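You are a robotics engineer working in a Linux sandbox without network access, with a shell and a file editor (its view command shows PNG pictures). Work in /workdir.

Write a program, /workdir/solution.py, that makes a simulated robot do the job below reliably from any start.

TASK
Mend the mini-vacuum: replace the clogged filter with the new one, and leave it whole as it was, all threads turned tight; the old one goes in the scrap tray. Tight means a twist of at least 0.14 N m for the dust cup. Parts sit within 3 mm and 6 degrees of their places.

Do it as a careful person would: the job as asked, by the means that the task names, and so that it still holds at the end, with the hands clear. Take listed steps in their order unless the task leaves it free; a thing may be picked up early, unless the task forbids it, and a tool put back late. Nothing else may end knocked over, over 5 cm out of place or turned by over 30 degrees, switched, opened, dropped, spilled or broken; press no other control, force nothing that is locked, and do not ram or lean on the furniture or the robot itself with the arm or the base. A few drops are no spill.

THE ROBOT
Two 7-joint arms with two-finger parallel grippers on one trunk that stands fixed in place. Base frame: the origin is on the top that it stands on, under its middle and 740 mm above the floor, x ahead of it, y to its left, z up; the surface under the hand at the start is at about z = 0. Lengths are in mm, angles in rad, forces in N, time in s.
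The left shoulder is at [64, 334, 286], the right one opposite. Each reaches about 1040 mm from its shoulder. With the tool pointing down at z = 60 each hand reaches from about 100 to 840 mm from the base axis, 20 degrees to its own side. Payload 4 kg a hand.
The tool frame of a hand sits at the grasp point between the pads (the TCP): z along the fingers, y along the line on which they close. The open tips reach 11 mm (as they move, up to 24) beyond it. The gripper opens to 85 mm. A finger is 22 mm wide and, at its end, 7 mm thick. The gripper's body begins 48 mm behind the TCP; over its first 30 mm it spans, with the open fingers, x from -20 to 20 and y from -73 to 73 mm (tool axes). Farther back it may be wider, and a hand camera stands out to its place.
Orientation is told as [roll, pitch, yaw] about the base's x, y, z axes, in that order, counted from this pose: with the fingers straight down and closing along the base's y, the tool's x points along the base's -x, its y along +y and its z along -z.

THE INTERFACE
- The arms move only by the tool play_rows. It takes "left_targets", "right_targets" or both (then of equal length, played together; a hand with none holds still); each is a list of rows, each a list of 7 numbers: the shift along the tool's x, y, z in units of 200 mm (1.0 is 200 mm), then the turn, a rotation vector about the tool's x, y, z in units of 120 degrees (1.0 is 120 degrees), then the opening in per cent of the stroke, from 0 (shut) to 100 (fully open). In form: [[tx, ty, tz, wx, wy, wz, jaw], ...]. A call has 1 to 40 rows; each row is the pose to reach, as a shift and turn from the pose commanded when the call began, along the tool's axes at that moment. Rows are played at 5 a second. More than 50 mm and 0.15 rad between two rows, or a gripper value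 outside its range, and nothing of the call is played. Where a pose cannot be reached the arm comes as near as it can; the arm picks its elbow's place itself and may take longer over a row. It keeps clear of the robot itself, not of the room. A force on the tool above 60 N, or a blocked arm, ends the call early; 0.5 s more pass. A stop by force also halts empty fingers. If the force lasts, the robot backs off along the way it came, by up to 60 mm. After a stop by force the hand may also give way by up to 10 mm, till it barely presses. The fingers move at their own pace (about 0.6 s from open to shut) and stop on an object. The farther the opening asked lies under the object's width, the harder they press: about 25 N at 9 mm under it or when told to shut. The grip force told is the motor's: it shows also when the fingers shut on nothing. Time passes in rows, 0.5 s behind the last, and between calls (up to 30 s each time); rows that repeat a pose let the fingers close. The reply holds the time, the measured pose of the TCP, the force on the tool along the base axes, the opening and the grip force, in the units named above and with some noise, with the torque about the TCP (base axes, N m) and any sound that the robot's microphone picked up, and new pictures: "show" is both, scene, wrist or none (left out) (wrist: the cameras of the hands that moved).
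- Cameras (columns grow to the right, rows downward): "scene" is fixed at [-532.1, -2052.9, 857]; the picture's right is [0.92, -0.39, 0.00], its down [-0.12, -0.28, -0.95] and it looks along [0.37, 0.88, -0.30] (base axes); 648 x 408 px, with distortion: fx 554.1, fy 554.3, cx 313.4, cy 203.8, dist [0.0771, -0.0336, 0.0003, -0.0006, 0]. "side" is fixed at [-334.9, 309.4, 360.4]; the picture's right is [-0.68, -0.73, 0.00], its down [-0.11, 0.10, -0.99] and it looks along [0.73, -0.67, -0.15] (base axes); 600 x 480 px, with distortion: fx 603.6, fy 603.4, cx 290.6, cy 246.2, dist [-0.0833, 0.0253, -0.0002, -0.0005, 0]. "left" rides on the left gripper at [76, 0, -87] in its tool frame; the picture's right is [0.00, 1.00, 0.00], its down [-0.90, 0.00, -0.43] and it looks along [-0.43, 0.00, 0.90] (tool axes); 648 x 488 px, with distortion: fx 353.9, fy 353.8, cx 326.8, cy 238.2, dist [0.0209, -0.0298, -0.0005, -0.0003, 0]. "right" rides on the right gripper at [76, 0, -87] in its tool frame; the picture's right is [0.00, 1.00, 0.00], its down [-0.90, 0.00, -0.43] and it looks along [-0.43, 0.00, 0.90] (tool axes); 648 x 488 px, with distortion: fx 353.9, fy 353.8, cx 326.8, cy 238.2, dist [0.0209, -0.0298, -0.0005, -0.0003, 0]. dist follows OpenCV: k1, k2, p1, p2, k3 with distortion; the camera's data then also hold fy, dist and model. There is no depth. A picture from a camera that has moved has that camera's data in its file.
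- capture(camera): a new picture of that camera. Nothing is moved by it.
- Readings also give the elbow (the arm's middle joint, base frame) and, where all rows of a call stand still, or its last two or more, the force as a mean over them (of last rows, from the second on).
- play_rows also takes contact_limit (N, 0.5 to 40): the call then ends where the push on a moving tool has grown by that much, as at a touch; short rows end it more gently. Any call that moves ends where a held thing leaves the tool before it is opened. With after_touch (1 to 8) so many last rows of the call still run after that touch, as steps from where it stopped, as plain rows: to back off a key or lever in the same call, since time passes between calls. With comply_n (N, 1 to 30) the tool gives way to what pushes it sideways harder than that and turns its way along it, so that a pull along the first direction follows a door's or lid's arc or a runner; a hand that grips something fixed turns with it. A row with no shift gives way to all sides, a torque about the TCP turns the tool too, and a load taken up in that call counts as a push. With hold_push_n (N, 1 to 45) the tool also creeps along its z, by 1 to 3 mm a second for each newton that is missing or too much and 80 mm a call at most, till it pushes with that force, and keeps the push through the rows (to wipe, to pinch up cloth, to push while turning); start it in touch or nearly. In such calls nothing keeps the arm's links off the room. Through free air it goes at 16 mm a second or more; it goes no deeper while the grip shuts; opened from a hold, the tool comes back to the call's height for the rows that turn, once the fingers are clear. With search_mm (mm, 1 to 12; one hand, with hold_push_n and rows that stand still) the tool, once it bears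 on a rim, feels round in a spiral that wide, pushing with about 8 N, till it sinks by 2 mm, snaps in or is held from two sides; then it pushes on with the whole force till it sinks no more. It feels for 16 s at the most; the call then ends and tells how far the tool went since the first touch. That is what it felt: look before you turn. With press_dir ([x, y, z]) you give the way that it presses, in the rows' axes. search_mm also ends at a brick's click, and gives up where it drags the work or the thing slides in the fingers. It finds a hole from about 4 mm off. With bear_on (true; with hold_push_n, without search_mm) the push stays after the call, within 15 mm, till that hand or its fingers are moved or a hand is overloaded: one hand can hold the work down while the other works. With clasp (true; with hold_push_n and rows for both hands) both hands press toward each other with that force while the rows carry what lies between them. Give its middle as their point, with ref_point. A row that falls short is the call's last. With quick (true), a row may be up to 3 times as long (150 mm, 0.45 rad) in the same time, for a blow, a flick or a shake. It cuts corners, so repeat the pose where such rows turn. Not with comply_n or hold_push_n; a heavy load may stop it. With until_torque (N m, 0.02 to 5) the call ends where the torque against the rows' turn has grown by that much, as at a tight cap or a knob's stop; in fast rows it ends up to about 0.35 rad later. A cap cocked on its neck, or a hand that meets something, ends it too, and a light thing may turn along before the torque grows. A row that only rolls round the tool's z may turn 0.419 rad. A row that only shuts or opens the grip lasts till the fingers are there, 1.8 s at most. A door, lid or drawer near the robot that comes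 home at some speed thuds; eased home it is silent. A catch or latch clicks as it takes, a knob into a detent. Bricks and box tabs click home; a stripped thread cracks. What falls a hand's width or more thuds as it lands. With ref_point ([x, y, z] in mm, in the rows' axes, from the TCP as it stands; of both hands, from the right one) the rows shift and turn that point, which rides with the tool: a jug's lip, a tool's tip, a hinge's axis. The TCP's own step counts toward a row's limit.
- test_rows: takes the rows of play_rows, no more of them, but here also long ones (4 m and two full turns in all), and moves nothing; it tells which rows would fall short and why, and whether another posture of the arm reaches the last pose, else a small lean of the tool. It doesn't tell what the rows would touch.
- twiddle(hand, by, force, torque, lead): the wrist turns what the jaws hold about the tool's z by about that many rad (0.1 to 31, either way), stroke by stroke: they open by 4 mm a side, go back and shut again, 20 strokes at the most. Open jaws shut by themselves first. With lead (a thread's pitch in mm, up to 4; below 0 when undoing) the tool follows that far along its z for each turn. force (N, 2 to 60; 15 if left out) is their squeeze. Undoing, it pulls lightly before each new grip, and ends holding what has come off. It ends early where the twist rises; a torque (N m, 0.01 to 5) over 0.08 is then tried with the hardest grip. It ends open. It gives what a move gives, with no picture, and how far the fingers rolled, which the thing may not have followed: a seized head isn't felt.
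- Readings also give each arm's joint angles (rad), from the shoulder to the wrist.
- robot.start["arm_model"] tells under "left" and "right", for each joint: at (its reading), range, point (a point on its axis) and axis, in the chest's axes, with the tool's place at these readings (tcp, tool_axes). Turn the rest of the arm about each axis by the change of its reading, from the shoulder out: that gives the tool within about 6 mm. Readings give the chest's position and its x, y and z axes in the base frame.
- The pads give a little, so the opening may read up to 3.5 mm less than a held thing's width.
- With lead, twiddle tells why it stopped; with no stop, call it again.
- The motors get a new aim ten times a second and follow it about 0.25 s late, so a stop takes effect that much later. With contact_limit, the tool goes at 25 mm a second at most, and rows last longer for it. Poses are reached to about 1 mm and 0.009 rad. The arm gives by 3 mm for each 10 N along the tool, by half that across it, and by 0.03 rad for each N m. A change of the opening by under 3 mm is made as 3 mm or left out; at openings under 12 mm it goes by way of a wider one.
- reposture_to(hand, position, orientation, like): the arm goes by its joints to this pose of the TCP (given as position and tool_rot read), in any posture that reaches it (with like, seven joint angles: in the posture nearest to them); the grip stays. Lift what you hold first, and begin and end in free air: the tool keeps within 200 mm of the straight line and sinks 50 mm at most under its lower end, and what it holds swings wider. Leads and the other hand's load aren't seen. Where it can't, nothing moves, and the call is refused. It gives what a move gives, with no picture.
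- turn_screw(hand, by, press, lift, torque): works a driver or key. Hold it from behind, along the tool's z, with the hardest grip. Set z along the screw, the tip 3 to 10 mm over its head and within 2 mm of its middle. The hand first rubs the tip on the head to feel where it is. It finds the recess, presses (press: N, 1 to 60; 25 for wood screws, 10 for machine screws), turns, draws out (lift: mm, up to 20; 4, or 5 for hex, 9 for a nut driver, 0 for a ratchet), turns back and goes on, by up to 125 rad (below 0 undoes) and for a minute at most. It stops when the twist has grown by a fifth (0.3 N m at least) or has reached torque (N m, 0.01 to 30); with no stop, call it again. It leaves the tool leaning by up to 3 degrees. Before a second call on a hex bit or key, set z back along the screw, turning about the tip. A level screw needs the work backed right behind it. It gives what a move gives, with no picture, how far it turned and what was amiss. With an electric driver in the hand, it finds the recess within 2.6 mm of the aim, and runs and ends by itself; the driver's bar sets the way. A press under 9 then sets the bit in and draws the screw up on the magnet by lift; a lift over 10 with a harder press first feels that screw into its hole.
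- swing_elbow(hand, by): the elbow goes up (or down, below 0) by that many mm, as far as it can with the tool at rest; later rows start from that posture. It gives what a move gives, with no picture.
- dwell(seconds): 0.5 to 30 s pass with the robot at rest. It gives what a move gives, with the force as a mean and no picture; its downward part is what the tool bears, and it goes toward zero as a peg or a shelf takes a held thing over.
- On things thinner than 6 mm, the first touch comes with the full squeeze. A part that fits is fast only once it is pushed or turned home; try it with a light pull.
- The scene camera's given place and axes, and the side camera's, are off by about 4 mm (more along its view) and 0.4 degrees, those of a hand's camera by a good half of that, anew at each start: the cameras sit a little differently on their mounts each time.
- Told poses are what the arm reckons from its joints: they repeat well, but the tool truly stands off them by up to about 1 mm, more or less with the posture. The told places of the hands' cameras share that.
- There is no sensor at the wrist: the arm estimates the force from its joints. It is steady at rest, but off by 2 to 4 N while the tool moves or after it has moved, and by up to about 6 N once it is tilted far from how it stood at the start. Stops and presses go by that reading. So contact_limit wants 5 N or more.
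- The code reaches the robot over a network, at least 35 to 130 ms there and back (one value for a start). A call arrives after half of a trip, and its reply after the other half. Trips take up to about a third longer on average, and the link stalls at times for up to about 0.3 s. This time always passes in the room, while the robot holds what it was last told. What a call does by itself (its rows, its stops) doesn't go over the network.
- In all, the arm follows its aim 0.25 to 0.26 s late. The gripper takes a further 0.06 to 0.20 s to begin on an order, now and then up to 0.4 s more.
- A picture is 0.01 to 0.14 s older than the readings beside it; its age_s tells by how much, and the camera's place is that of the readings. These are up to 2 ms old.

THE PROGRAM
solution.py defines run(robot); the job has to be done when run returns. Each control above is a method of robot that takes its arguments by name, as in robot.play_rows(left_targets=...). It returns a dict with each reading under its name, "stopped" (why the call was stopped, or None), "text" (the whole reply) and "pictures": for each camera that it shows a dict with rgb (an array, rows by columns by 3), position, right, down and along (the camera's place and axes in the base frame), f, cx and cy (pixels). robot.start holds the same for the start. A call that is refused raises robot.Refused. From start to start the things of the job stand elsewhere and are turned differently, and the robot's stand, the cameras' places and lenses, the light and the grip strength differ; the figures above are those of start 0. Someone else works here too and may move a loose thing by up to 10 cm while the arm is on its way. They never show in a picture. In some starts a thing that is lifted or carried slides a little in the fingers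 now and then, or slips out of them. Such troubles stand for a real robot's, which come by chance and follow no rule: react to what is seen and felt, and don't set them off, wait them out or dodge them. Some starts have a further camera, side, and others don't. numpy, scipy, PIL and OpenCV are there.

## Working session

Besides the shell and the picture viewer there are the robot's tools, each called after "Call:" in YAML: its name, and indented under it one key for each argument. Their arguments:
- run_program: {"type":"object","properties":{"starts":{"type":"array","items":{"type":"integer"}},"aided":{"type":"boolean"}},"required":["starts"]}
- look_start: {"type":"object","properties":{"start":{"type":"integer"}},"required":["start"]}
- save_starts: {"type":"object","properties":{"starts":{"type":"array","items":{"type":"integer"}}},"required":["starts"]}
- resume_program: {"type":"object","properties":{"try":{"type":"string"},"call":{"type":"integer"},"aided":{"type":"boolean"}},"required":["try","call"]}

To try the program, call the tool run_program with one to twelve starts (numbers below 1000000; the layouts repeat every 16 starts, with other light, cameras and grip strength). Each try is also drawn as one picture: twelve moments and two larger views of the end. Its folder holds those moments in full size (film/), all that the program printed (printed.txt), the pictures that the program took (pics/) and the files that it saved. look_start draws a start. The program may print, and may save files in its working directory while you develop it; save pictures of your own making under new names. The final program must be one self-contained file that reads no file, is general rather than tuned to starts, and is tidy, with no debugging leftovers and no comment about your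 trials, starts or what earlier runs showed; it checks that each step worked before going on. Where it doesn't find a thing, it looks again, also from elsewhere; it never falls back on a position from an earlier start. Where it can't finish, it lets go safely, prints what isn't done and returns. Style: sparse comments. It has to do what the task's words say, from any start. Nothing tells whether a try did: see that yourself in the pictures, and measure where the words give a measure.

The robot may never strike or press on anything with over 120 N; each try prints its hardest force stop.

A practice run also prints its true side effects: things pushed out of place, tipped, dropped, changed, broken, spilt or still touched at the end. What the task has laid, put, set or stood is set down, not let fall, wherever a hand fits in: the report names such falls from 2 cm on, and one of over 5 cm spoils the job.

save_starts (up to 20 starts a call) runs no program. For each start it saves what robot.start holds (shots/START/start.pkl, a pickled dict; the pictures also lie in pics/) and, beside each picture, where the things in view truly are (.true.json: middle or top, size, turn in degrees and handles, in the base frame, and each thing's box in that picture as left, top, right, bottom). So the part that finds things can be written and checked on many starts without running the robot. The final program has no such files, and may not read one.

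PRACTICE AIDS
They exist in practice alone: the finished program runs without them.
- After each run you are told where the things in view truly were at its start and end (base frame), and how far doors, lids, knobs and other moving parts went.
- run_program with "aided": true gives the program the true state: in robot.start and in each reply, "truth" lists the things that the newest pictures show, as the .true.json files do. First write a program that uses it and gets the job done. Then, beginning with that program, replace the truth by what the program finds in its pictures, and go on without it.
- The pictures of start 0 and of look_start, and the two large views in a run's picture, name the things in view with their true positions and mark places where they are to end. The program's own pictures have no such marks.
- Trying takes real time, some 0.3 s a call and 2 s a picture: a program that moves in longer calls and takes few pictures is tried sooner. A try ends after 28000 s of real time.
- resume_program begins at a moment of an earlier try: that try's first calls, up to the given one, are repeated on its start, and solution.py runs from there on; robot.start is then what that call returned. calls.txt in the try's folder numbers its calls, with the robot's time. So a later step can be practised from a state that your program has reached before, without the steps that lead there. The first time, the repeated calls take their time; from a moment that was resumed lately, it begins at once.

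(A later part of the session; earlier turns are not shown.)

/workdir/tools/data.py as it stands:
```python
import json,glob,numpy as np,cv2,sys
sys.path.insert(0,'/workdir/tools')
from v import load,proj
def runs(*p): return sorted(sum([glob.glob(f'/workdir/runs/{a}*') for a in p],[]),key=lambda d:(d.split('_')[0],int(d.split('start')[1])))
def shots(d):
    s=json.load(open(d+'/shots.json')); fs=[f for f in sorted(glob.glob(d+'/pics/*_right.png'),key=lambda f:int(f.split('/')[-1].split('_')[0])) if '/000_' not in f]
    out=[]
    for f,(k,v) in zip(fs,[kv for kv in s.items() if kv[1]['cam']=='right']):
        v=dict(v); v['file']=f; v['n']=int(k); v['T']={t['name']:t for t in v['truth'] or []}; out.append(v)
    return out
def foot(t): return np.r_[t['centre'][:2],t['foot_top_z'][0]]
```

```bash
cd /workdir; sed -n 1,330p src/job.py
```

```text
WORK_AREA = np.array([290.0, -250.0])
HOLD_HEIGHT, HOLD_TILT, HOLD_SHORT = 102.0, -78 * DEG, 7.0
THREAD = 2 * np.pi * TURNS
TORQUE = 0.25
LIGHT_GRIP = 32.3
# The way of the sleeve's mouth over the filter's cap: offset toward its low side, height and lean.
HOOK = [(5, 12, 0.45), (5, 1.5, 0.45), (-1.5, 1.2, 0.45), (-2, -1.8, 0.22), (-2, -5, 0), (0, -10, 0)]


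class Job(Planner):
    def __init__(self, robot):
        super().__init__(robot)
        self.gate = self.gape = self.mishaps = 0
        self.waiting = self.left_gate = None

    # ---- moving

    def travel(self, hand, goal, then=None):
        """Go to a pose by a clear way, if the arm can, and can go on from there to a further pose."""
        load = self.held.load(*self.in_hand) if self.held and hand is self.right else None
        for _, poses in zip(range(5), routes(hand, goal, self.solids(hand), load)):
            if hand.can_follow(poses if then is None else np.vstack([poses, hand.line(goal, then)])):
                if hand is self.right:
                    self.gate = 0
                stop = hand.play(poses)
                self.check_held()
                if stop:
                    raise Trouble(f"the {hand.side} arm was stopped on its way: {stop}")
                hand.reckon()
                return True
        return False

    def go_above(self, poses, cost, sighting=False):
        """Go above the best of these poses that can be reached; for sighting, so that the camera sees past the load."""
        cost = cost.copy()
        for _ in range(8):
            if not np.isfinite(cost).any():
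                break
            best = poses[np.argmin(cost)]
            aside = np.interp(best[4], [-0.87, 0, 0.87], [65, 32, -22]) + 1.3 * (self.held.radius - 17) if sighting else 0
            gate = shifted(best, GATE * UP + aside * level(best[3]))
            if self.travel(self.right, gate, then=best):
                self.gate = gate[2]
                return best
            cost += 2 * np.exp(-np.linalg.norm((poses - best) / [30, 30, 30, 0.4, 0.2], axis=1))
            cost[(poses == best).all(1)] = np.inf
        raise Trouble("there is no clear way for the right hand")

    def rise(self):
        if self.right.aim[2] < self.gate - 1:
            self.right.move(raised(self.right.aim, self.gate - self.right.aim[2]), step=12)
            self.right.reckon()
        self.check_held()

    def check_held(self):
        if self.held and not self.right.holds():
            self.lose_held()

    def lose_held(self):
        part, self.held = self.held, None
        part.place, part.foot = None, self.right.pose[:3]
        raise Trouble(f"the {part.name} slipped out of the fingers")

    # ---- looking

    def overview(self, centre):
        """Views of a place from high up and from four sides."""
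        hand, views = self.right, []
        reach = centre - hand.shoulder[:2]
        yaws = np.arctan2(reach[1], reach[0]) + np.array([40, 130, 220, 310]) * DEG
        poses = hand.unwound(np.c_[np.r_[centre, 380] - 80 * level(yaws), yaws, np.zeros(4)])
        hand.jaw = hand.jaw if self.held else 85
        for pose in poses[::-1 if hand.posture(hand.aim)[4] > 0 else 1]:
            if self.travel(hand, pose):
                views.append(self.eyes.shot())
        return self.eyes.develop(views) if len(views) > 1 else []

    def rounds(self, centre):
        """Overviews of a place, then of the places round it."""
        for shift in ((0, 0), (0, -130), (0, 130), (130, 0), (-100, 0)):
            views = self.overview(centre + shift)
            if views:
                yield centre + shift, views

    def survey(self):
        cup, eyes = self.cup, self.eyes
        for centre, views in self.rounds(WORK_AREA):
            cup.foot = search(views, cup.look, grid(centre, 250, 5, cup.seat), UP)[0]
            if cup.foot is not None and eyes.calibrate(views, cup) > 0.42:
                break
        else:
            raise Trouble("the vacuum is not to be seen")
        self.stand = cup.foot[:2]
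        if np.linalg.norm(self.stand - centre) > 120:
            centre, views = self.stand, self.overview(self.stand) or views
        self.settle(cup, cup.foot, UP)
        close = []
        for roll in (1.6, -0.5, -2.6):
            self.go_above(*self.wound(roll))
            close.append(eyes.look())
        eyes.calibrate(views + close, cup)
        self.stand, eyes.table_views = cup.foot[:2], views
        for part in (cup, self.shroud, self.sleeve, self.old):
            self.settle(part, np.r_[self.stand, part.seat], UP)
        self.tray = eyes.find_tray(views, centre)
        if self.tray is None:
            self.seek_tray()
        if not self.find(self.new, views, centre):
            self.seek(self.new)

    def seek_tray(self):
        for centre, views in self.rounds(self.stand):
            self.tray = self.eyes.find_tray(views, centre)
            if self.tray is not None:
                return
        raise Trouble("the scrap tray is not to be seen")

    def find(self, part, views, centre):
        """Search views for a part, however it has come to rest."""
        screens, found = self.things([part]), []
        for feet, ups in self.resting(part, centre):
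            found.append(search(views, part.look, feet, ups, part.length / 2, screens))
            if part.foot is None and found[0][2] > 0.62:
                break
        else:
            found.append(search(views, part.look, *self.perching(part), part.length / 2, screens, free=True))
        foot, axis, score = max(found, key=lambda placement: placement[2])
        if 0.25 < score < 0.62:
            askew = fit(views, part.look, foot, axis, 6 * np.eye(3), 0.25 * across(axis), foot + part.length / 2 * axis, screens)
            if askew[2] > score + 0.1:
                foot, axis, score = askew
        if score > 0.42:
            self.settle(part, foot, axis)
        return score > 0.42

    def seek(self, part):
        last = self.stand if part.foot is None else part.foot[:2]
        for centre, views in self.rounds(self.stand + np.clip((last - self.stand) / 2, -60, 60)):
            tray = self.eyes.find_tray(views, centre)
            self.tray = self.tray if tray is None else tray
            if self.find(part, views, centre):
                return
        raise Stranded(f"the {part.name} is not to be seen")

    def locate(self, part, views, height=0.0):
        """Make sure that a part is about where it is believed to be, to within this height, and note just where."""
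        shifts = np.diag([6, 6, height]) if height else 6 * LEVEL
        turns = [0.12 * UP] if abs(part.axis[2]) < 0.9 else []
        foot, axis, score = fit(views, part.look, part.foot, part.axis, shifts, turns, part.middle, self.things([part]))
        if score < 0.4:
            part.place = None
            raise Trouble(f"the {part.name} is not where it was")
        self.settle(part, foot, axis)

    def watch_held(self):
        """See how the part sits in the fingers."""
        part, view = self.held, self.eyes.look()
        look = sleeve_look(self.right.opening) if part is self.sleeve else part.look
        self.in_hand, score = self.eyes.in_hand(view, look, self.in_hand)
        if score < 0.3 and self.right.jaw:
            self.lose_held()
        part.foot, part.axis = view.tcp + view.tool @ self.in_hand[0], view.tool @ self.in_hand[1]
        return view

    def sight_seat(self, view):
        """The middle of the part that the held one goes over, and that of its seat."""
        if self.held is self.new:
            foot, _, score = fit([view], MOTOR_LOOK, np.r_[self.stand, 0], UP, np.diag([5, 5, 3]),
                                 screens=self.things(motor=False))
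            self.stand = foot[:2] if score > 0.6 else self.stand
            return self.stand, self.stand
        below = {self.sleeve: self.new, self.shroud: self.sleeve, self.cup: self.shroud}[self.held]
        self.locate(below, [view], 3)
        if below.place != STAND:
            raise Trouble(f"the {below.name} is not in its seat")
        entry = below.foot[:2]
        return entry, (entry + self.stand) / 2 if self.held is self.shroud else entry

    # ---- the left hand

    def ready_left(self):
        """Bend the left wrist over, so that it can grip from the side with its camera on top."""
        left = self.left
        if not self.travel(left, left.unwound([440, 230, 450, 165 * DEG, -30 * DEG])):
            raise Trouble("the left arm cannot get out of the way")
        self.waiting = left.unwound([530, 190, 440, 160 * DEG, HOLD_TILT])
        turn = Rotation.from_matrix(axes(self.waiting) @ DOWNWARD).as_euler("xyz")
        left.call("reposture_to", position=self.waiting[:3].tolist(), orientation=turn.tolist(),
                  like=[0.25, 0.1, 0.0, 2.2, 0.2, -0.8, 0.0])

    def hold_motor(self):
        if self.left_gate is not None:
            return
        left = self.left
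        poses = left.unwound(spread(np.r_[self.stand, HOLD_HEIGHT], np.arange(40, 125, 5) * DEG, [HOLD_TILT]))
        ahead = axes(poses)[:, :, 2]
        poses[:, :3] -= HOLD_SHORT * ahead
        gates = poses - np.c_[40 * ahead - 45 * UP, np.zeros((len(poses), 2))]
        solids = self.solids(left, [part for part in self.parts if part.place == STAND], other_arm=False, motor=False)
        room = np.min([clearance(left, poses + share * (gates - poses), 85, solids) for share in (0, 0.5, 1)], 0)
        cost = left.strain(poses) + np.exp(-room / 8) + (poses[:, 3] - 70 * DEG) ** 2
        for best in np.argsort(cost)[:4]:
            if room[best] > -2 and self.travel(left, gates[best], then=poses[best]):
                break
        else:
            raise Trouble("the left hand cannot get at the motor unit")
        self.left_gate = gates[best]
        if left.move(poses[best], step=5, rest=1, contact_limit=10):
            raise Trouble("the left hand met something beside the motor unit")
        left.trim(poses[best])
        if abs(left.grip(0) - 55) > 4:
            raise Trouble("the left hand has not got hold of the motor unit")

    def release_motor(self):
        if self.left_gate is not None:
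            gate, self.left_gate = self.left_gate, None
            self.left.grip(85)
            self.left.move(gate, step=15)
            self.travel(self.left, self.waiting)

    # ---- the right hand

    def approach(self, part, plan):
        """Bring the open fingers round a part, looking twice on the way, as it may be moved meanwhile."""
        right = self.right
        right.jaw = self.gape = part.gape
        for _ in range(4):
            pose = self.go_above(*plan())
            for height in (42, 0):
                middle, axis = part.middle, part.axis
                self.locate(part, [self.eyes.look()])
                if np.linalg.norm(part.middle - middle) > 5 or part.axis @ axis < 0.997:
                    break
                pose = shifted(pose, part.middle - middle)
                if right.move(raised(pose, height), step=5, contact_limit=9):
                    raise Trouble(f"the fingers met something beside the {part.name}")
            else:
                return
            self.rise()
        raise Trouble(f"the {part.name} does not stay put")

    def grasp(self, part, plan):
        right = self.right
        self.approach(part, plan)
        right.grip(0)
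        if not (16 if part is self.sleeve else 2 * part.radius - 5) < right.opening < 2 * part.radius + 5:
            part.place = None
            raise Trouble(f"the fingers missed the {part.name}")
        foot, axis = (part.foot - right.pose[:3]) @ right.rotation, part.axis @ right.rotation
        self.held, self.in_hand = part, (foot * [1, 0, 1], unit(axis * [1, 0, 1]))
        part.place, part.spin = HAND, part.spin - right.pose[3]

    def comes_free(self):
        stop = self.right.move(raised(self.right.aim, 15), step=5, contact_limit=12)
        self.check_held()
        return not stop

    def lift(self):
        if not self.comes_free():
            name = self.held.name
            self.let_go()
            raise Trouble(f"the {name} is stuck")
        self.rise()
        self.watch_held()

    def let_go(self):
        part, right = self.held, self.right
        part.spin += right.pose[3]
        foot, axis = right.pose[:3] + right.rotation @ self.in_hand[0], right.rotation @ self.in_hand[1]
        right.grip(part.gape)
        self.held = None
        self.settle(part, foot, axis)
        self.rise()

    def lower(self, pose):
        """Set the held part down on the table or in the tray."""
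        right = self.right
        if not right.move(raised(pose, 12), step=5, contact_limit=10):
            right.move(raised(pose, -2 if right.jaw else -8), step=2, contact_limit=6)
        self.check_held()
        return right.pose[2] - pose[2] < 9

    def upright_at(self, centre, height, lean=0.0):
        """The pose that has the foot of the held part there, at the hand's present yaw."""
        return carrying(np.r_[centre, height][None], self.right.aim[3:4], self.in_hand, lean)[0]

    def insert(self, entry, seat):
        """Lower the held part over what stands on the motor unit and into its seat, feeling for it at the end."""
        part, right = self.held, self.right
        home = self.upright_at(seat, part.seat)
        if tip_height(home, right.opening) < NECK - 1:
            return False
        way = [(seat, NECK)] if part is self.new else [(entry, 184), (entry, 152), (seat, NECK + 5)]
        clear, *way = (self.upright_at(centre, height) for centre, height in way)
        right.move(raised(home, GATE), rest=1)
        if right.move(clear, step=5, rest=1, contact_limit=10):
            return False
        right.trim(clear)
        right.move(*way, raised(home, -6), step=3, contact_limit=6)
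        for _ in range(2):
            self.check_held()
            if right.pose[2] - home[2] > 2.5:
                right.play(np.array([right.aim] * 2), hold_push_n=8, search_mm=4, press_dir=(-UP @ right.rotation).tolist())
        self.check_held()
        return right.pose[2] - home[2] < 3.5

    def round_out(self, centre):
        """The grip squashes the empty sleeve. Let out on the filter's cap, it takes the cap in and then stays round."""
        right, rest = self.right, self.upright_at(centre, FILTER_TOP)
        right.move(raised(rest, 8), step=8, rest=1)
        right.trim(raised(rest, 8))
        right.move(raised(rest, -1.5), step=1.5, contact_limit=5)
        self.check_held()
        right.play(np.array([right.aim] * 5), LIGHT_GRIP)
        right.move(raised(right.aim, -2.5), step=1)
        right.grip(0)
        self.check_held()

    def hook_on(self, centre):
        """Put the round sleeve over the filter's cap at a slant, which centres it, and straighten it."""
        right = self.right
        ahead = level(right.aim[3])[:2]
        hooks = np.array([[self.upright_at(centre + side * out * ahead, FILTER_TOP + up, side * lean) for out, up, lean in HOOK]
                          for side in (1, -1)])
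        clear, *way = hooks[np.argmin(self.rate_on_stand(self.sleeve, hooks[:, 0]))]
        right.move(clear, step=8, turn=0.08, rest=1)
        right.trim(clear)
        right.move(*way, step=2.5, turn=0.05, contact_limit=8)
```

```bash
cd /workdir; sed -n 330,600p src/job.py; cat src/dev.py; cat tools/ev.sh tools/mkdrop.sh tools/drops.sh
```

```text
        right.move(*way, step=2.5, turn=0.05, contact_limit=8)
        self.check_held()

    def slip_over(self, centre):
        """Get the sleeve's mouth over the filter's cap, see that it is, and slide it down."""
        right, sleeve = self.right, self.sleeve
        if right.opening < LIGHT_GRIP:
            self.round_out(centre)
        else:
            self.hook_on(centre)
        self.watch_held()
        lean = np.hypot(*sleeve.axis[:2])
        if right.opening < LIGHT_GRIP or lean > 0.2 or sleeve.foot[2] + sleeve.radius * lean > FILTER_TOP - 1:
            return False
        home = self.upright_at(centre, sleeve.seat)
        right.move(self.upright_at(centre, sleeve.foot[2]), step=2, turn=0.05)
        right.move(raised(home, max(NECK + 1 - tip_height(home, right.opening), -1)), step=4, contact_limit=8)
        self.check_held()
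        return right.pose[2] - home[2] < 32

    def fit_on(self):
        part = self.held
        for _ in range(3):
            poses, cost = self.placings(part, STAND, self.in_hand)
            if part is self.cup:
                # Begun at this heading, the thread's fixed length ends with the nozzle pointing as it did.
                cost = cost + 20 * abs(wrap(part.spin + poses[:, 3] - THREAD))
            self.go_above(poses, cost, sighting=True)
            entry, seat = self.sight_seat(self.watch_held())
            if self.slip_over(seat) if part is self.sleeve else self.insert(entry, seat):
                break
            self.rise()
            self.watch_held()
        else:
            raise Trouble(f"the {part.name} does not go home")
        self.let_go()
        part.foot, part.axis = np.r_[seat, part.seat], UP
        self.locate(part, [self.eyes.look()], 0 if part is self.cup else 9)

    def put(self, place):
        part = self.held
        planned = self.go_above(*self.placings(part, place, self.in_hand))
        foot, axis = planned[:3] + axes(planned) @ self.in_hand[0], axes(planned) @ self.in_hand[1]
        lean, spot = slant(self.in_hand) - planned[4], (foot + part.length / 2 * axis) * [1, 1, 0]
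        view = self.watch_held()
        if place == TRAY:
            self.tray = self.eyes.check_tray(view, self.tray, part.solids())
            if self.tray is None:
                raise Trouble("the scrap tray is not where it was")
        pose = carrying(foot[None], planned[3:4], self.in_hand, lean)[0]
        if not ((place == TRAY or self.eyes.still_bare(view, spot, part.radius + 2, part.solids())) and self.lower(pose)):
            self.taken_spots.append(cylinder(spot, 20, 60))
            raise Trouble(f"something is in the way of the {part.name}")
        self.let_go()
        part.foot, part.axis = foot, axis if abs(axis[2]) < 0.9 else np.sign(axis[2]) * UP
        self.locate(part, [self.eyes.look()])

    def set_aside(self):
        self.rise()
        can_stand = np.isfinite(self.placings(self.held, TABLE, self.in_hand)[1]).any()
        self.put(TABLE if can_stand else FLAT)

    def neighbour(self, part):
        """The part that stands in the way of gripping this one."""
        near = {np.linalg.norm(other.middle - part.middle): other for other in self.parts
                if other.place == TABLE and other is not part}
        if min(near, default=np.inf) > 130:
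            part.place = None
            raise Trouble(f"the hand cannot get at the {part.name}")
        return near[min(near)]

    def advance(self, part, place):
        """Take a part to a place; one that has fallen over is first stood up, or laid so that it can be."""
        if np.isinf(self.grasps(part)[1]).all():
            part, place = self.neighbour(part), TABLE
        if part.axis[2] < 0.6 and place != TRAY:
            place = TABLE
        if np.isinf(self.choose_grasp(part, place)[1]).all():
            place = TABLE if part.axis[2] > 0.6 else FLAT
        self.grasp(part, lambda: self.choose_grasp(part, place))
        self.lift()
        self.fit_on() if place == STAND else self.put(place)

    def recover(self, trouble):
        """After a mishap, get the right hand clear; gives up after many."""
        self.mishaps += 1
        if isinstance(trouble, Stranded) or self.mishaps > 10:
            raise trouble
        print(f"Trying again: {trouble}.")
        if not self.held and self.gate:
            self.right.grip(self.gape)
        try:
            self.rise()
        except Trouble as further:
            self.recover(further)

    def arrange(self, *goals):
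        """Bring parts to their places in this order, going back to any that turns out not to be there."""
        for _ in range(len(goals) + 20):
            try:
                if self.tray is None:
                    self.seek_tray()
                if self.held:
                    self.set_aside()
                self.release_motor()
                left = [(part, place) for part, place in goals if part.place != place]
                if not left:
                    return
                part, place = left[0]
                if part.place is None:
                    self.seek(part)
                else:
                    self.advance(part, place)
            except Trouble as trouble:
                self.recover(trouble)
        raise Stranded("the parts do not stay where they are put")

    # ---- the thread

    def wound(self, roll):
        """Poses on the cup in which the last joint stands near this angle."""
        poses, cost = self.grasps(self.cup)
        return poses, np.where(np.isinf(cost), np.inf, abs(self.right.posture(poses)[4] - roll))

    def take_cup(self, roll):
        """Hold the motor unit and grip the cup on it."""
        self.hold_motor()
        self.grasp(self.cup, lambda: self.wound(roll))
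        self.in_hand = self.in_hand[0], -UP

    def twist(self, angle, pitch, **options):
        """Turn the held cup about its axis, stroke by stroke; returns the angle turned."""
        cup, right, way, turned = self.cup, self.right, np.sign(angle), 0.0

        def helix(by, pitch):
            angles = np.linspace(0, by, int(abs(by) / 0.14) + 2)[1:]
            feet = cup.foot + angles[:, None] * pitch / (2 * np.pi) * UP
            return carrying(feet, right.aim[3] + angles, self.in_hand)

        while abs(angle - turned) > DEG:
            begin, room = right.aim[3], 2.7 - way * right.posture(right.aim)[4]
            if room < min(1, abs(angle - turned)):
                right.grip(68)
                right.play(helix(-way * min(5.4 - room, abs(angle - turned) + 1), 0))
                right.grip(0)
                cup.spin += begin - right.aim[3]
                continue
            stop = right.play(helix(way * min(room, abs(angle - turned)), pitch), **options)
            turned += right.aim[3] - begin
            cup.foot = cup.foot + (right.aim[3] - begin) * pitch / (2 * np.pi) * UP
            if stop:
                break
        return turned

    def unscrew(self):
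        """Ends with the cup free in the right hand, or fallen from it."""
        cup, angle = self.cup, THREAD + 50 * DEG
        while True:
            try:
                self.take_cup(-2.6)
                angle = max(angle - self.twist(angle, PITCH), np.pi)
                cup.seat = CUP_SEAT + PITCH * TURNS
                if not self.comes_free():
                    self.let_go()
                    self.settle(cup, np.r_[self.stand, cup.seat], UP)
                    raise Trouble("the dust cup is still on its thread")
                self.rise()
                self.watch_held()
                return
            except Trouble as trouble:
                self.recover(trouble)
                self.release_motor()
                if cup.place is None:
                    self.seek(cup)
                if cup.place != STAND:
                    return

    def screw_on(self):
        """Returns whether the thread ran its length and came tight."""
        cup, right = self.cup, self.right
        self.take_cup(2.6)
        cup.foot = cup.foot - UP
        turned = -self.twist(45 * DEG - THREAD, PITCH, until_torque=0.3)
        reply = right.call("twiddle", by=14, force=25, lead=PITCH, torque=TORQUE)
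        turned += reply["fingers rolled"]
        self.let_go()
        cup.seat, cup.spin = CUP_SEAT, 0.0
        self.settle(cup, np.r_[self.stand, cup.seat], UP)
        return "rose to the torque" in (reply["stopped"] or "") and turned > THREAD - 90 * DEG

    def close_up(self):
        cup = self.cup
        while True:
            self.arrange(*[(part, STAND) for part in (self.new, self.sleeve, self.shroud, cup)])
            try:
                tight = self.screw_on()
                self.release_motor()
                views = self.overview(self.stand)
                self.locate(cup, views, 6)
                if tight and cup.place == STAND:
                    return views
                self.settle(cup, np.r_[self.stand, cup.seat], UP)
                self.recover(Trouble("the dust cup has not come down tight"))
                self.unscrew()
            except Trouble as trouble:
                self.recover(trouble)

    # ---- the job

    def mend(self):
        cup, shroud, sleeve, old, new = self.parts
        self.ready_left()
        self.survey()
        self.unscrew()
        self.arrange((cup, TABLE), (shroud, TABLE), (sleeve, TABLE), (old, TRAY))
        views = self.close_up()
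        try:
            self.locate(old, views)
        except Trouble as trouble:
            self.recover(trouble)
        self.arrange((old, TRAY))
        self.retire()

    def retire(self):
        """Leave both hands empty, open and clear."""
        for step in (lambda: self.held and self.set_aside(), lambda: self.held and self.put_down_anyhow(), self.clear_right,
                     self.release_motor):
            try:
                step()
            except (Trouble, self.right.robot.Refused):
                pass

    def put_down_anyhow(self):
        self.right.move(raised(self.right.aim, 20 - self.right.aim[2]), step=4, contact_limit=6)
        self.let_go()

    def clear_right(self):
        if self.gate:
            self.right.grip(self.gape)
        self.gate = 330
        self.rise()


def run(robot):
    job = Job(robot)
    try:
        job.mend()
        print("Done: the new filter is in, the dust cup is tight and the old filter is in the scrap tray.")
    except (Trouble, robot.Refused) as trouble:
        job.retire()
        print(f"Not finished, because {trouble}.")
        for part in job.parts:
            print(f"The {part.name} is at: {part.place or 'unknown'}.")


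# ---------------- dev shim
import json as _json, time as _time, traceback as _tb, sys as _sys, os as _os
DROPS=False
_f1=lambda v:' '.join(f'{x:.1f}' for x in v); _f2=lambda v:' '.join(f'{x:.2f}' for x in v)
class _Log:
    def __init__(s, robot):
        s._r=robot; s.start=robot.start; s.Refused=robot.Refused; s.n=0; s.shots={}; s.was={}; s.t=0; s.job=None; s.drop=None; s.takes=0
    def __getattr__(s, name):
        f=getattr(s._r,name)
        def g(**kw):
            who=[]; fr=_sys._getframe(1)
            while fr is not None and len(who)<12:
                if fr.f_code.co_name not in('play','move','call','g','w','run','shot','look','<listcomp>','<lambda>','can_follow','<module>','_run') and fr.f_code.co_filename==_sys._getframe(0).f_code.co_filename: who.append(fr.f_code.co_name)
                fr=fr.f_back
            who='<'.join(who[:2])
            if s.drop and name=='play_rows' and 'right_targets' in kw and s.job.held and s.job.held.name.startswith(s.drop[0][0]) and s.takes>=s.drop[0][1] and who.startswith(s.drop[0][2]):
                rows=kw['right_targets']; k=max(1,int(len(rows)*s.drop[0][3])); s.drop.pop(0); print('INJECTED drop at row',k,'of',len(rows),who)
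                f(right_targets=[r[:6]+[r[6] if i<k-1 else 100] for i,r in enumerate(rows[:k+1])]); s.n+=2
                r=f(right_targets=[[0,0,0,0,0,0,rows[0][6]]]*2); r['stopped']='the held thing left the tool' if rows[0][6]==0 else None
                if rows[0][6]: s.job.right.read(r); s.job.lose_held()
            else:
                try: r=f(**kw)
                except s.Refused as e:
                    print(f'REFUSED {name} {who}: {e}'); raise
                s.n+=1
            if name=='capture':
                s.shots[s.n]={'who':who,'truth':r.get('truth'),'cam':kw['camera'],'reply':s.last,'error':list(s.job.eyes.error)}
                ch=[]
                for t in r.get('truth') or []:
                    if 'centre' not in t: continue
                    o=s.was.get(t['name']); s.was[t['name']]=t
                    if o is not None and (np.abs(np.subtract(o['centre'],t['centre'])).max()>1.5 or abs(o['tilt']-t['tilt'])>1) and 'cloth' not in t['name'] and ('nozzle' not in t['name'] or t['tilt']>3):
                        ch.append(f"{t['name']} {[int(x) for x in t['centre']]} y{t['yaw']:.0f} t{t['tilt']}")
                print(f'{s.n} PIC#{len(s.shots)-1} {who}', '; '.join(ch))
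            elif name=='test_rows':
                if 'fall short' in r['text']: print(f"{s.n} test {who}: {r['text'][:200]}")
            else:
                h=kw.get('hand') or ('left' if 'left_targets' in kw else 'right'); s.t=r['t']
                s.last={k:v for k,v in r.items() if k.startswith(('left_','right_'))}
                if name=='twiddle': print('   keys',[k for k in r if not k.startswith(('left_','right_'))])
                extra=[x for x in r['text'].split('\n') if not x.startswith(('left_','right_','chest','t:')) and 'joints allow' not in x]
                print(f"{s.n} t{r['t']:.0f} {h[0].upper()} {'' if name=='play_rows' else name} {who} p[{_f1(r[h+'_position'])}] r[{_f2(r[h+'_tool_rot'])}] F[{_f1(r[h+'_ft_force'])}] o{r[h+'_opening']} ff{r[h+'_finger_force']} q7 {r[h+'_joint angles'][6]:.1f}", *[x.replace('the force on the tool changed by as much as was asked','TOUCH').split('; the commanded pose')[0] for x in extra])
            return r
        return g
_L=None; _scores=[]
def _spy(owner,name,after):
    f=owner[name] if isinstance(owner,dict) else getattr(owner,name)
    def w(*a,**k):
        n=len(_scores); r=None
        try: r=f(*a,**k); return r
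        finally:
            try: after(a,r,_scores[n:])
            except Exception as e: print('   spy',name,repr(e))
    owner.__setitem__(name,w) if isinstance(owner,dict) else setattr(owner,name,w)
def _err(p):
    t=_L.was.get(p.name)
    if p.foot is None: return 'none'
    o=f'{p.place} at[{_f1(p.foot)}]'+(f' ax[{_f2(p.axis)}]' if p.axis[2]<.9999 else '')
    if t is None: return o
    return o+f" err[{_f1(p.foot+p.axis*(50 if p.nozzle else p.height/2)-t['centre'])}] t{t['tilt']}"
_spy(globals(),'fit',lambda a,r,s:_scores.append(r[2]))
_spy(globals(),'search',lambda a,r,s:print('   search',len(a[2]),f'{r[2]:.2f}',r[0] is not None and _f1(r[0])+' | '+_f2(r[1])))
_spy(Eyes,'calibrate',lambda a,r,s:print(f'   calib {r:.2f}',_f1(a[0].error*[1,1,1,57.3,57.3,57.3]),_f1(a[2].foot)))
_spy(Job,'locate',lambda a,r,s:print('   locate',a[1].name,_f2(s),_err(a[1])))
_spy(Job,'find',lambda a,r,s:print('   find',a[1].name,r,_err(a[1])))
_spy(Job,'watch_held',lambda a,r,s:print('   held',a[0].held and a[0].held.name,_f2(s),f'in[{_f1(a[0].in_hand[0])}] slant{slant(a[0].in_hand)/DEG:.1f}',a[0].held and _err(a[0].held)))
_spy(Job,'sight_seat',lambda a,r,s:print('   seat',_f2(s),r and _f1(r[1]),r and _f1(r[0]-r[1])))
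for _n in('insert','slip_over'): _spy(Job,_n,lambda a,r,s:print('   insert',a[0].held and a[0].held.name,r,'off',a[0].held and _f1(a[0].right.pose[:3]+a[0].right.rotation@a[0].in_hand[0]-np.r_[a[-1],a[0].held.seat])))
_spy(Job,'lower',lambda a,r,s:print('   lower',r,'off',_f1(a[0].right.pose[:3]-a[1][:3])))
_spy(Job,'twist',lambda a,r,s:print(f'   twist {a[1]/DEG:.0f} -> {r/DEG:.0f}'))
_spy(Job,'grasp',lambda a,r,s:setattr(_L,'takes',_L.takes+1))
_spy(Job,'__init__',lambda a,r,s:setattr(_L,'job',a[0]))
_run=run
def run(robot):
    global _L
    _L=L=_Log(robot); t0=_time.time(); c0=_time.process_time(); out=_sys.stdout; _sys.stdout=open('log.txt','w',1); err=''
    if DROPS:
        dice=np.random.default_rng(); L.drop=DROPS(dice); print('   plan',L.drop)
    try: _run(L)
    except Exception as e:
        _tb.print_exc(file=_sys.stdout); err=repr(e)[:150]
    _json.dump(L.shots,open('shots.json','w')); _json.dump([x.tolist() for x in L.job.eyes.mount],open('mount.json','w'))
    _sys.stdout.close(); _sys.stdout=out
    said=[x.strip().replace('Trying again: ','')[:70] for x in open('log.txt') if x.startswith(('Try','Not','Done','INJ'))]
    print(f'calls {L.n} sim {L.t:.0f} real {_time.time()-t0:.0f} cpu {_time.process_time()-c0:.0f}',err,' | '.join(x[:5] if x[:4]=='Done' else x for x in said[-6:]))
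#!/bin/bash
# ev.sh RUN FROM [COUNT]: compact log
sed -E 's/ q7 [-0-9.]+//; s/stopped in row//; s/\((right|left) hand\)//; s/ r\[[^]]*\]//; s/ ff[0-9.]+//' /workdir/runs/$1/log.txt | tail -n +$2 | head -${3:-40} | cut -c1-${4:-150}
cd /workdir; ./build.sh dev; python3 - <<'PY'
s=open('/workdir/solution.py').read()
s=s.replace("DROPS=False","""def DROPS(d):
    N=['dust','mesh','foam','clog','new','foam','mesh','dust']
    return [(N[k],k+1,'travel' if d.random()<.8 else 'rise',round(d.uniform(.2,.95),2)) for k in (int(d.integers(0,4)),int(d.integers(4,8)))]""")
open('/workdir/solution.py','w').write(s)
PY
cd /workdir; (timeout 560 python3 tools/drops.py $1 0 1 2 3 4 5 6 7 > /tmp/f1.txt 2>&1 &) ; timeout 560 python3 tools/drops.py $1 8 9 10 11 12 13 14 15 > /tmp/f2.txt 2>&1; while pgrep -f tools/drops.py >/dev/null; do sleep 1; done; cat /tmp/f1.txt /tmp/f2.txt > /tmp/f.txt; echo $(grep -c FAIL /tmp/f.txt) of $(wc -l < /tmp/f.txt); grep FAIL /tmp/f.txt | sed -E "s/FAIL Trouble\('there is no clear.*//; s/\.0//g; s/ [0-9]+s T[0-9]+ //; s/ there is no cl//" | cut -c1-200 | head -${2:-30}
```

```bash
cd /workdir; for s in 220 222 224 225 226 227 229 230 231 221; do echo "== $s"; grep -nE "^(INJ|Try|Not|Done)|^   (plan|find)" runs/039_start$s/log.txt | cut -c1-170 | head -9; done
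```

```text
== 220
1:   plan [('clog', 4, 'travel', 0.32), ('mesh', 7, 'travel', 0.32)]
23:   find new filter True table at[188.2 -358.9 0.0] err[-0.8 1.1 0.0] t0
114:INJECTED drop at row 2 of 8 travel<go_above
116:Trying again: the clogged filter slipped out of the fingers.
130:   find clogged filter False None at[330.8 -271.1 216.9] ax[-0.00 0.00 1.00] err[36.8 -10.1 233.9] t90
144:   find clogged filter False None at[330.8 -271.1 216.9] ax[-0.00 0.00 1.00] err[36.8 -10.1 233.9] t90
158:   find clogged filter True table at[322.9 -262.5 13.0] ax[-0.99 0.12 0.00] err[-0.9 2.2 0.0] t90
159:Trying again: the hand cannot get at the clogged filter.
173:   find clogged filter False None at[322.9 -262.5 13.0] ax[-0.99 0.12 0.00] err[-0.9 2.2 0.0] t90
== 222
1:   plan [('mesh', 2, 'rise', 0.35), ('mesh', 7, 'travel', 0.67)]
23:   find new filter True table at[101.3 -175.5 0.0] err[-0.7 0.5 0.0] t0
67:INJECTED drop at row 2 of 6 rise<lift
69:Trying again: the mesh shroud slipped out of the fingers.
85:   find mesh shroud True stand at[226.3 -200.7 118.0] err[-3.7 -0.7 0.0] t0
219:INJECTED drop at row 9 of 14 travel<go_above
221:Trying again: the mesh shroud slipped out of the fingers.
235:   find mesh shroud False None at[265.9 -178.8 269.9] ax[0.01 0.00 1.00] err[-247.9 -115.7 278.9] t90
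249:   find mesh shroud False None at[265.9 -178.8 269.9] ax[0.01 0.00 1.00] err[-247.9 -115.7 278.9] t90
== 224
1:   plan [('clog', 4, 'travel', 0.32), ('mesh', 7, 'travel', 0.29)]
23:   find new filter True table at[142.4 -362.6 0.0] err[-1.6 0.4 0.0] t0
115:INJECTED drop at row 2 of 9 travel<go_above
117:Trying again: the clogged filter slipped out of the fingers.
131:   find clogged filter True table at[315.4 -267.8 13.0] ax[0.36 0.93 0.00] err[-0.8 0.1 0.0] t90
157:Trying again: the clogged filter is not where it was.
172:   find clogged filter True table at[306.6 -264.2 13.0] ax[0.36 0.93 0.00] err[-0.6 -0.2 0.0] t90
176:Trying again: the clogged filter is not where it was.
191:   find clogged filter True table at[306.3 -264.9 13.0] ax[0.36 0.93 0.00] err[-0.9 -0.9 0.0] t90
== 225
1:   plan [('dust', 1, 'travel', 0.33), ('foam', 6, 'travel', 0.88)]
23:   find new filter True table at[310.3 -81.0 0.0] err[0.3 0.0 0.0] t0
45:INJECTED drop at row 8 of 25 travel<go_above
47:Trying again: the dust cup slipped out of the fingers.
64:   find dust cup True table at[454.5 -366.1 28.0] ax[-0.85 -0.52 0.00] err[0.9 -0.2 0.0] t90
167:INJECTED drop at row 14 of 16 travel<go_above
169:Trying again: the foam sleeve slipped out of the fingers.
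183:   find foam sleeve True table at[106.0 -129.6 17.5] ax[-0.88 0.47 0.00] err[0.6 -0.2 0.5] t90
184:Trying again: the hand cannot get at the foam sleeve.
== 226
1:   plan [('clog', 4, 'rise', 0.61), ('dust', 8, 'travel', 0.63)]
23:   find new filter True table at[187.8 -134.2 0.0] err[-0.2 -0.2 0.0] t0
112:INJECTED drop at row 3 of 6 rise<lift
114:Trying again: the clogged filter slipped out of the fingers.
130:   find clogged filter True stand at[230.4 -201.7 110.0] err[0.4 -0.7 0.0] t0
246:INJECTED drop at row 14 of 23 travel<go_above
248:Trying again: the dust cup slipped out of the fingers.
262:   find dust cup True table at[265.6 -274.0 28.0] ax[-0.98 0.18 0.00] err[1.4 -1.2 0.0] t90
263:Trying again: the hand cannot get at the dust cup.
== 227
1:   plan [('foam', 3, 'travel', 0.22), ('foam', 6, 'travel', 0.51)]
23:   find new filter True table at[155.2 -143.4 0.0] err[0.2 -0.4 0.0] t0
93:INJECTED drop at row 4 of 21 travel<go_above
95:Trying again: the foam sleeve slipped out of the fingers.
109:   find foam sleeve True table at[338.7 -161.6 0.0] err[0.7 0.4 0.0] t180
169:INJECTED drop at row 7 of 14 travel<go_above
171:Trying again: the foam sleeve slipped out of the fingers.
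185:   find foam sleeve True table at[327.1 -249.3 17.5] ax[0.26 0.97 0.00] err[0.8 -0.0 0.5] t90
276:Trying again: the foam sleeve slipped out of the fingers.
== 229
1:   plan [('clog', 4, 'travel', 0.88), ('new', 5, 'travel', 0.79)]
23:   find new filter True table at[166.2 -235.5 0.0] err[1.2 0.5 0.0] t0
114:INJECTED drop at row 8 of 10 travel<go_above
116:Trying again: the clogged filter slipped out of the fingers.
130:   find clogged filter True tray at[379.7 -355.4 4.0] err[1.7 0.6 0.0] t0
143:INJECTED drop at row 8 of 11 travel<go_above
145:Trying again: the new filter slipped out of the fingers.
159:   find new filter True table at[223.1 -208.2 13.0] ax[-0.98 -0.20 0.00] err[0.7 0.9 -1.0] t91
182:Trying again: the hand cannot get at the new filter.
== 230
1:   plan [('dust', 1, 'travel', 0.44), ('new', 5, 'travel', 0.63)]
23:   find new filter True table at[188.8 -391.7 0.0] err[0.8 0.3 0.0] t0
46:INJECTED drop at row 12 of 29 travel<go_above
48:Trying again: the dust cup slipped out of the fingers.
65:   find dust cup True table at[490.7 -481.8 28.0] ax[-0.51 0.86 0.00] err[1.1 0.1 -2.0] t95
144:INJECTED drop at row 10 of 17 travel<go_above
146:Trying again: the new filter slipped out of the fingers.
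160:   find new filter False None at[299.4 -309.0 223.4] ax[0.00 -0.00 1.00] err[-39.5 18.9 236.4] t90
174:   find new filter False None at[299.4 -309.0 223.4] ax[0.00 -0.00 1.00] err[-39.5 18.9 236.4] t90
== 231
1:   plan [('foam', 3, 'travel', 0.41), ('dust', 8, 'travel', 0.81)]
23:   find new filter True table at[140.1 -342.0 0.0] err[0.1 -1.0 0.0] t0
92:INJECTED drop at row 9 of 22 travel<go_above
94:Trying again: the foam sleeve slipped out of the fingers.
108:   find foam sleeve False None at[306.1 -249.0 269.6] err[-90.7 -129.0 257.6] t0
122:   find foam sleeve False None at[306.1 -249.0 269.6] err[-90.7 -129.0 257.6] t0
136:   find foam sleeve False None at[306.1 -249.0 269.6] err[-90.7 -129.0 257.6] t0
150:   find foam sleeve False None at[306.1 -249.0 269.6] err[-90.7 -129.0 257.6] t0
164:   find foam sleeve False None at[306.1 -249.0 269.6] err[-90.7 -129.0 257.6] t0
== 221
1:   plan [('dust', 1, 'travel', 0.58), ('foam', 6, 'rise', 0.23)]
23:   find new filter True table at[338.6 -195.2 0.0] err[-1.4 -0.2 0.0] t0
45:INJECTED drop at row 22 of 38 travel<go_above
47:Trying again: the dust cup slipped out of the fingers.
64:   find dust cup True table at[307.1 -366.5 0.0] err[-0.9 -0.5 0.0] t0
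164:INJECTED drop at row 1 of 6 rise<lift
166:Trying again: the foam sleeve slipped out of the fingers.
182:   find foam sleeve True table at[427.1 -196.1 0.0] err[-1.9 -1.1 0.0] t0
302:Done: the new filter is in, the dust cup is tight and the old filter is in the scrap tray.
```

```bash
cd /workdir; ls runs/039_start220 runs/039_start220/pics | head -30; cat tools/lab.py | head -60; cat tools/drops.py | head -60
```

```text
runs/039_start220:
calls.txt
film
film.png
log.txt
mount.json
pics
printed.txt
shots.json
solution.py

runs/039_start220/pics:
000_left.json
000_left.png
000_right.json
000_right.png
000_scene.json
000_scene.png
000_side.json
000_side.png
008_right.json
008_right.png
012_right.json
012_right.png
015_right.json
015_right.png
019_right.json
019_right.png
023_right.json
023_right.png
"""offline vision bench"""
import sys,types,time; sys.path.insert(0,'/workdir/tools')
from data import *
def src(*names): return ''.join(open(f'/workdir/src/{n}.py').read() for n in names)
m=types.ModuleType('sol'); sys.modules['sol']=m; G=m.__dict__
import os
exec(compile(src('core','sight','parts','eyes','plan','job'),'sol','exec'),G)
globals().update({k:v for k,v in G.items() if not k.startswith('__')})
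np.set_printoptions(precision=2,suppress=True,linewidth=200)
def mount_of(d):
    if os.path.exists(d+'/mount.json'): return tuple(np.array(x) for x in json.load(open(d+'/mount.json')))
    s=shots(d)[0]; p=load(s['file']); r=s['reply']; R=Rotation.from_euler('xyz',r['right_tool_rot']).as_matrix()@DOWNWARD
    return np.array([75.7,0,-86.5]),R.T@camera_axes(p)
_m={}
def view_of(s,white=None,mount=None):
    d=s['file'].split('/pics')[0]
    if d not in _m: _m[d]=mount_of(d)
    v=View(load(s['file']),_m[d],np.array(s['reply']['right_position']),s['reply']['right_opening'])
    if mount is not None: v.correct(mount)
    if white is not None: v.develop(white)
    return v
def white_of(S): return table_colour([load(s['file']) for s in S[:4]])
def draw(v,items,c=None,w=None,size=480,mask=True):
    im=(255*(v.picture['rgb'][:,:,::-1]/255.)**.65).astype(np.uint8).copy()
    if mask: im[(cv2.dilate(v.clear,np.ones((3,3)))-v.clear)>0]=(255,0,255)
    if c is None: o=np.zeros(2); k=1
    else:
        u=v.project(np.asarray(c,float)).round().astype(int); u=np.clip(u,0,[647,487]); im=cv2.copyMakeBorder(im,300,300,300,300,0)[u[1]+300-w:u[1]+300+w,u[0]+300-w:u[0]+300+w]; k=size/(2*w); o=u-w-.5
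        im=cv2.resize(im,(size,size),interpolation=cv2.INTER_CUBIC)
    for look,f,a in items:
        P,T,W=look.edges(np.array([f],float),np.array([a],float),v.eye)
        for p,x in zip((v.project(P[0])-o)*k-.5,W[0]):
            if x>.1: cv2.circle(im,tuple((p*16).round().astype(int)),20 if k>1.5 else 10,(0,255,0),-1,cv2.LINE_AA,4)
    return im
def sheet(ims,cols,out='/workdir/view/a.png'):
    ims=list(ims)+[ims[0]*0]*(-len(ims)%cols); cv2.imwrite(out,np.vstack([np.hstack(ims[i:i+cols]) for i in range(0,len(ims),cols)]))
def views(d):
    """lazy developed views of a v2 run"""
    S=shots(d); w=white_of(S); err=np.array(S[-1]['error'])
    return S,lambda i:view_of(S[i],w,err)
def marks(d,pat):
    """picture numbers that precede log lines matching pat"""
    import re; n=None; out=[]
    for l in open(d+'/log.txt'):
        m=re.search(r'PIC#(\d+)',l)
        if m: n=int(m[1])
        elif re.search(pat,l): out.append((n,l.strip()))
    return out
"""python3 tools/drops.py N layouts...: random drops with diagnosis"""
import sys,os; sys.path.insert(0,'/workdir/tools'); os.environ.setdefault('MARGIN','2')
from fake import *
N=int(sys.argv[1]); J=G['Job']; rec=J.recover; note=[]
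def recover(s,t):
    if 'no clear way' in str(t) or 'cannot get' in str(t):
        if s.held: d=f"held {s.held.name[:3]} slant {np.degrees(G['slant'](s.in_hand)):.0f} T{np.isfinite(s.placings(s.held,'table',s.in_hand)[1]).sum()} F{np.isfinite(s.placings(s.held,'flat',s.in_hand)[1]).sum()}"
        else:
            p=s.last; d=f"{p.name[:3]} g{np.isfinite(s.grasps(p)[1]).sum()} T{np.isfinite(s.choose_grasp(p,'table')[1]).sum()} F{np.isfinite(s.choose_grasp(p,'flat')[1]).sum()}"
        note.append(d+' '+str(t)[:14])
        if s.mishaps>3: raise t
    rec(s,t)
J.recover=recover; adv=J.advance
def advance(s,p,*a): s.last=p; adv(s,p,*a)
J.advance=advance
for i in map(int,sys.argv[2:]):
    for seed in range(N):
        note.clear(); rng=np.random.default_rng(i*100+seed); r,err,o=go(i,*layout(i),[int(rng.integers(2,10))],i*100+seed)
        k=[j for j,x in enumerate(r.log) if 'DROP' in x]
        L=[x for x in r.log[k[0]-1:] if x[0]!='['] if k else []
        print(seed,o,' '.join(L[:8]),'||',note[-1:] ,err[:300],flush=True)
```

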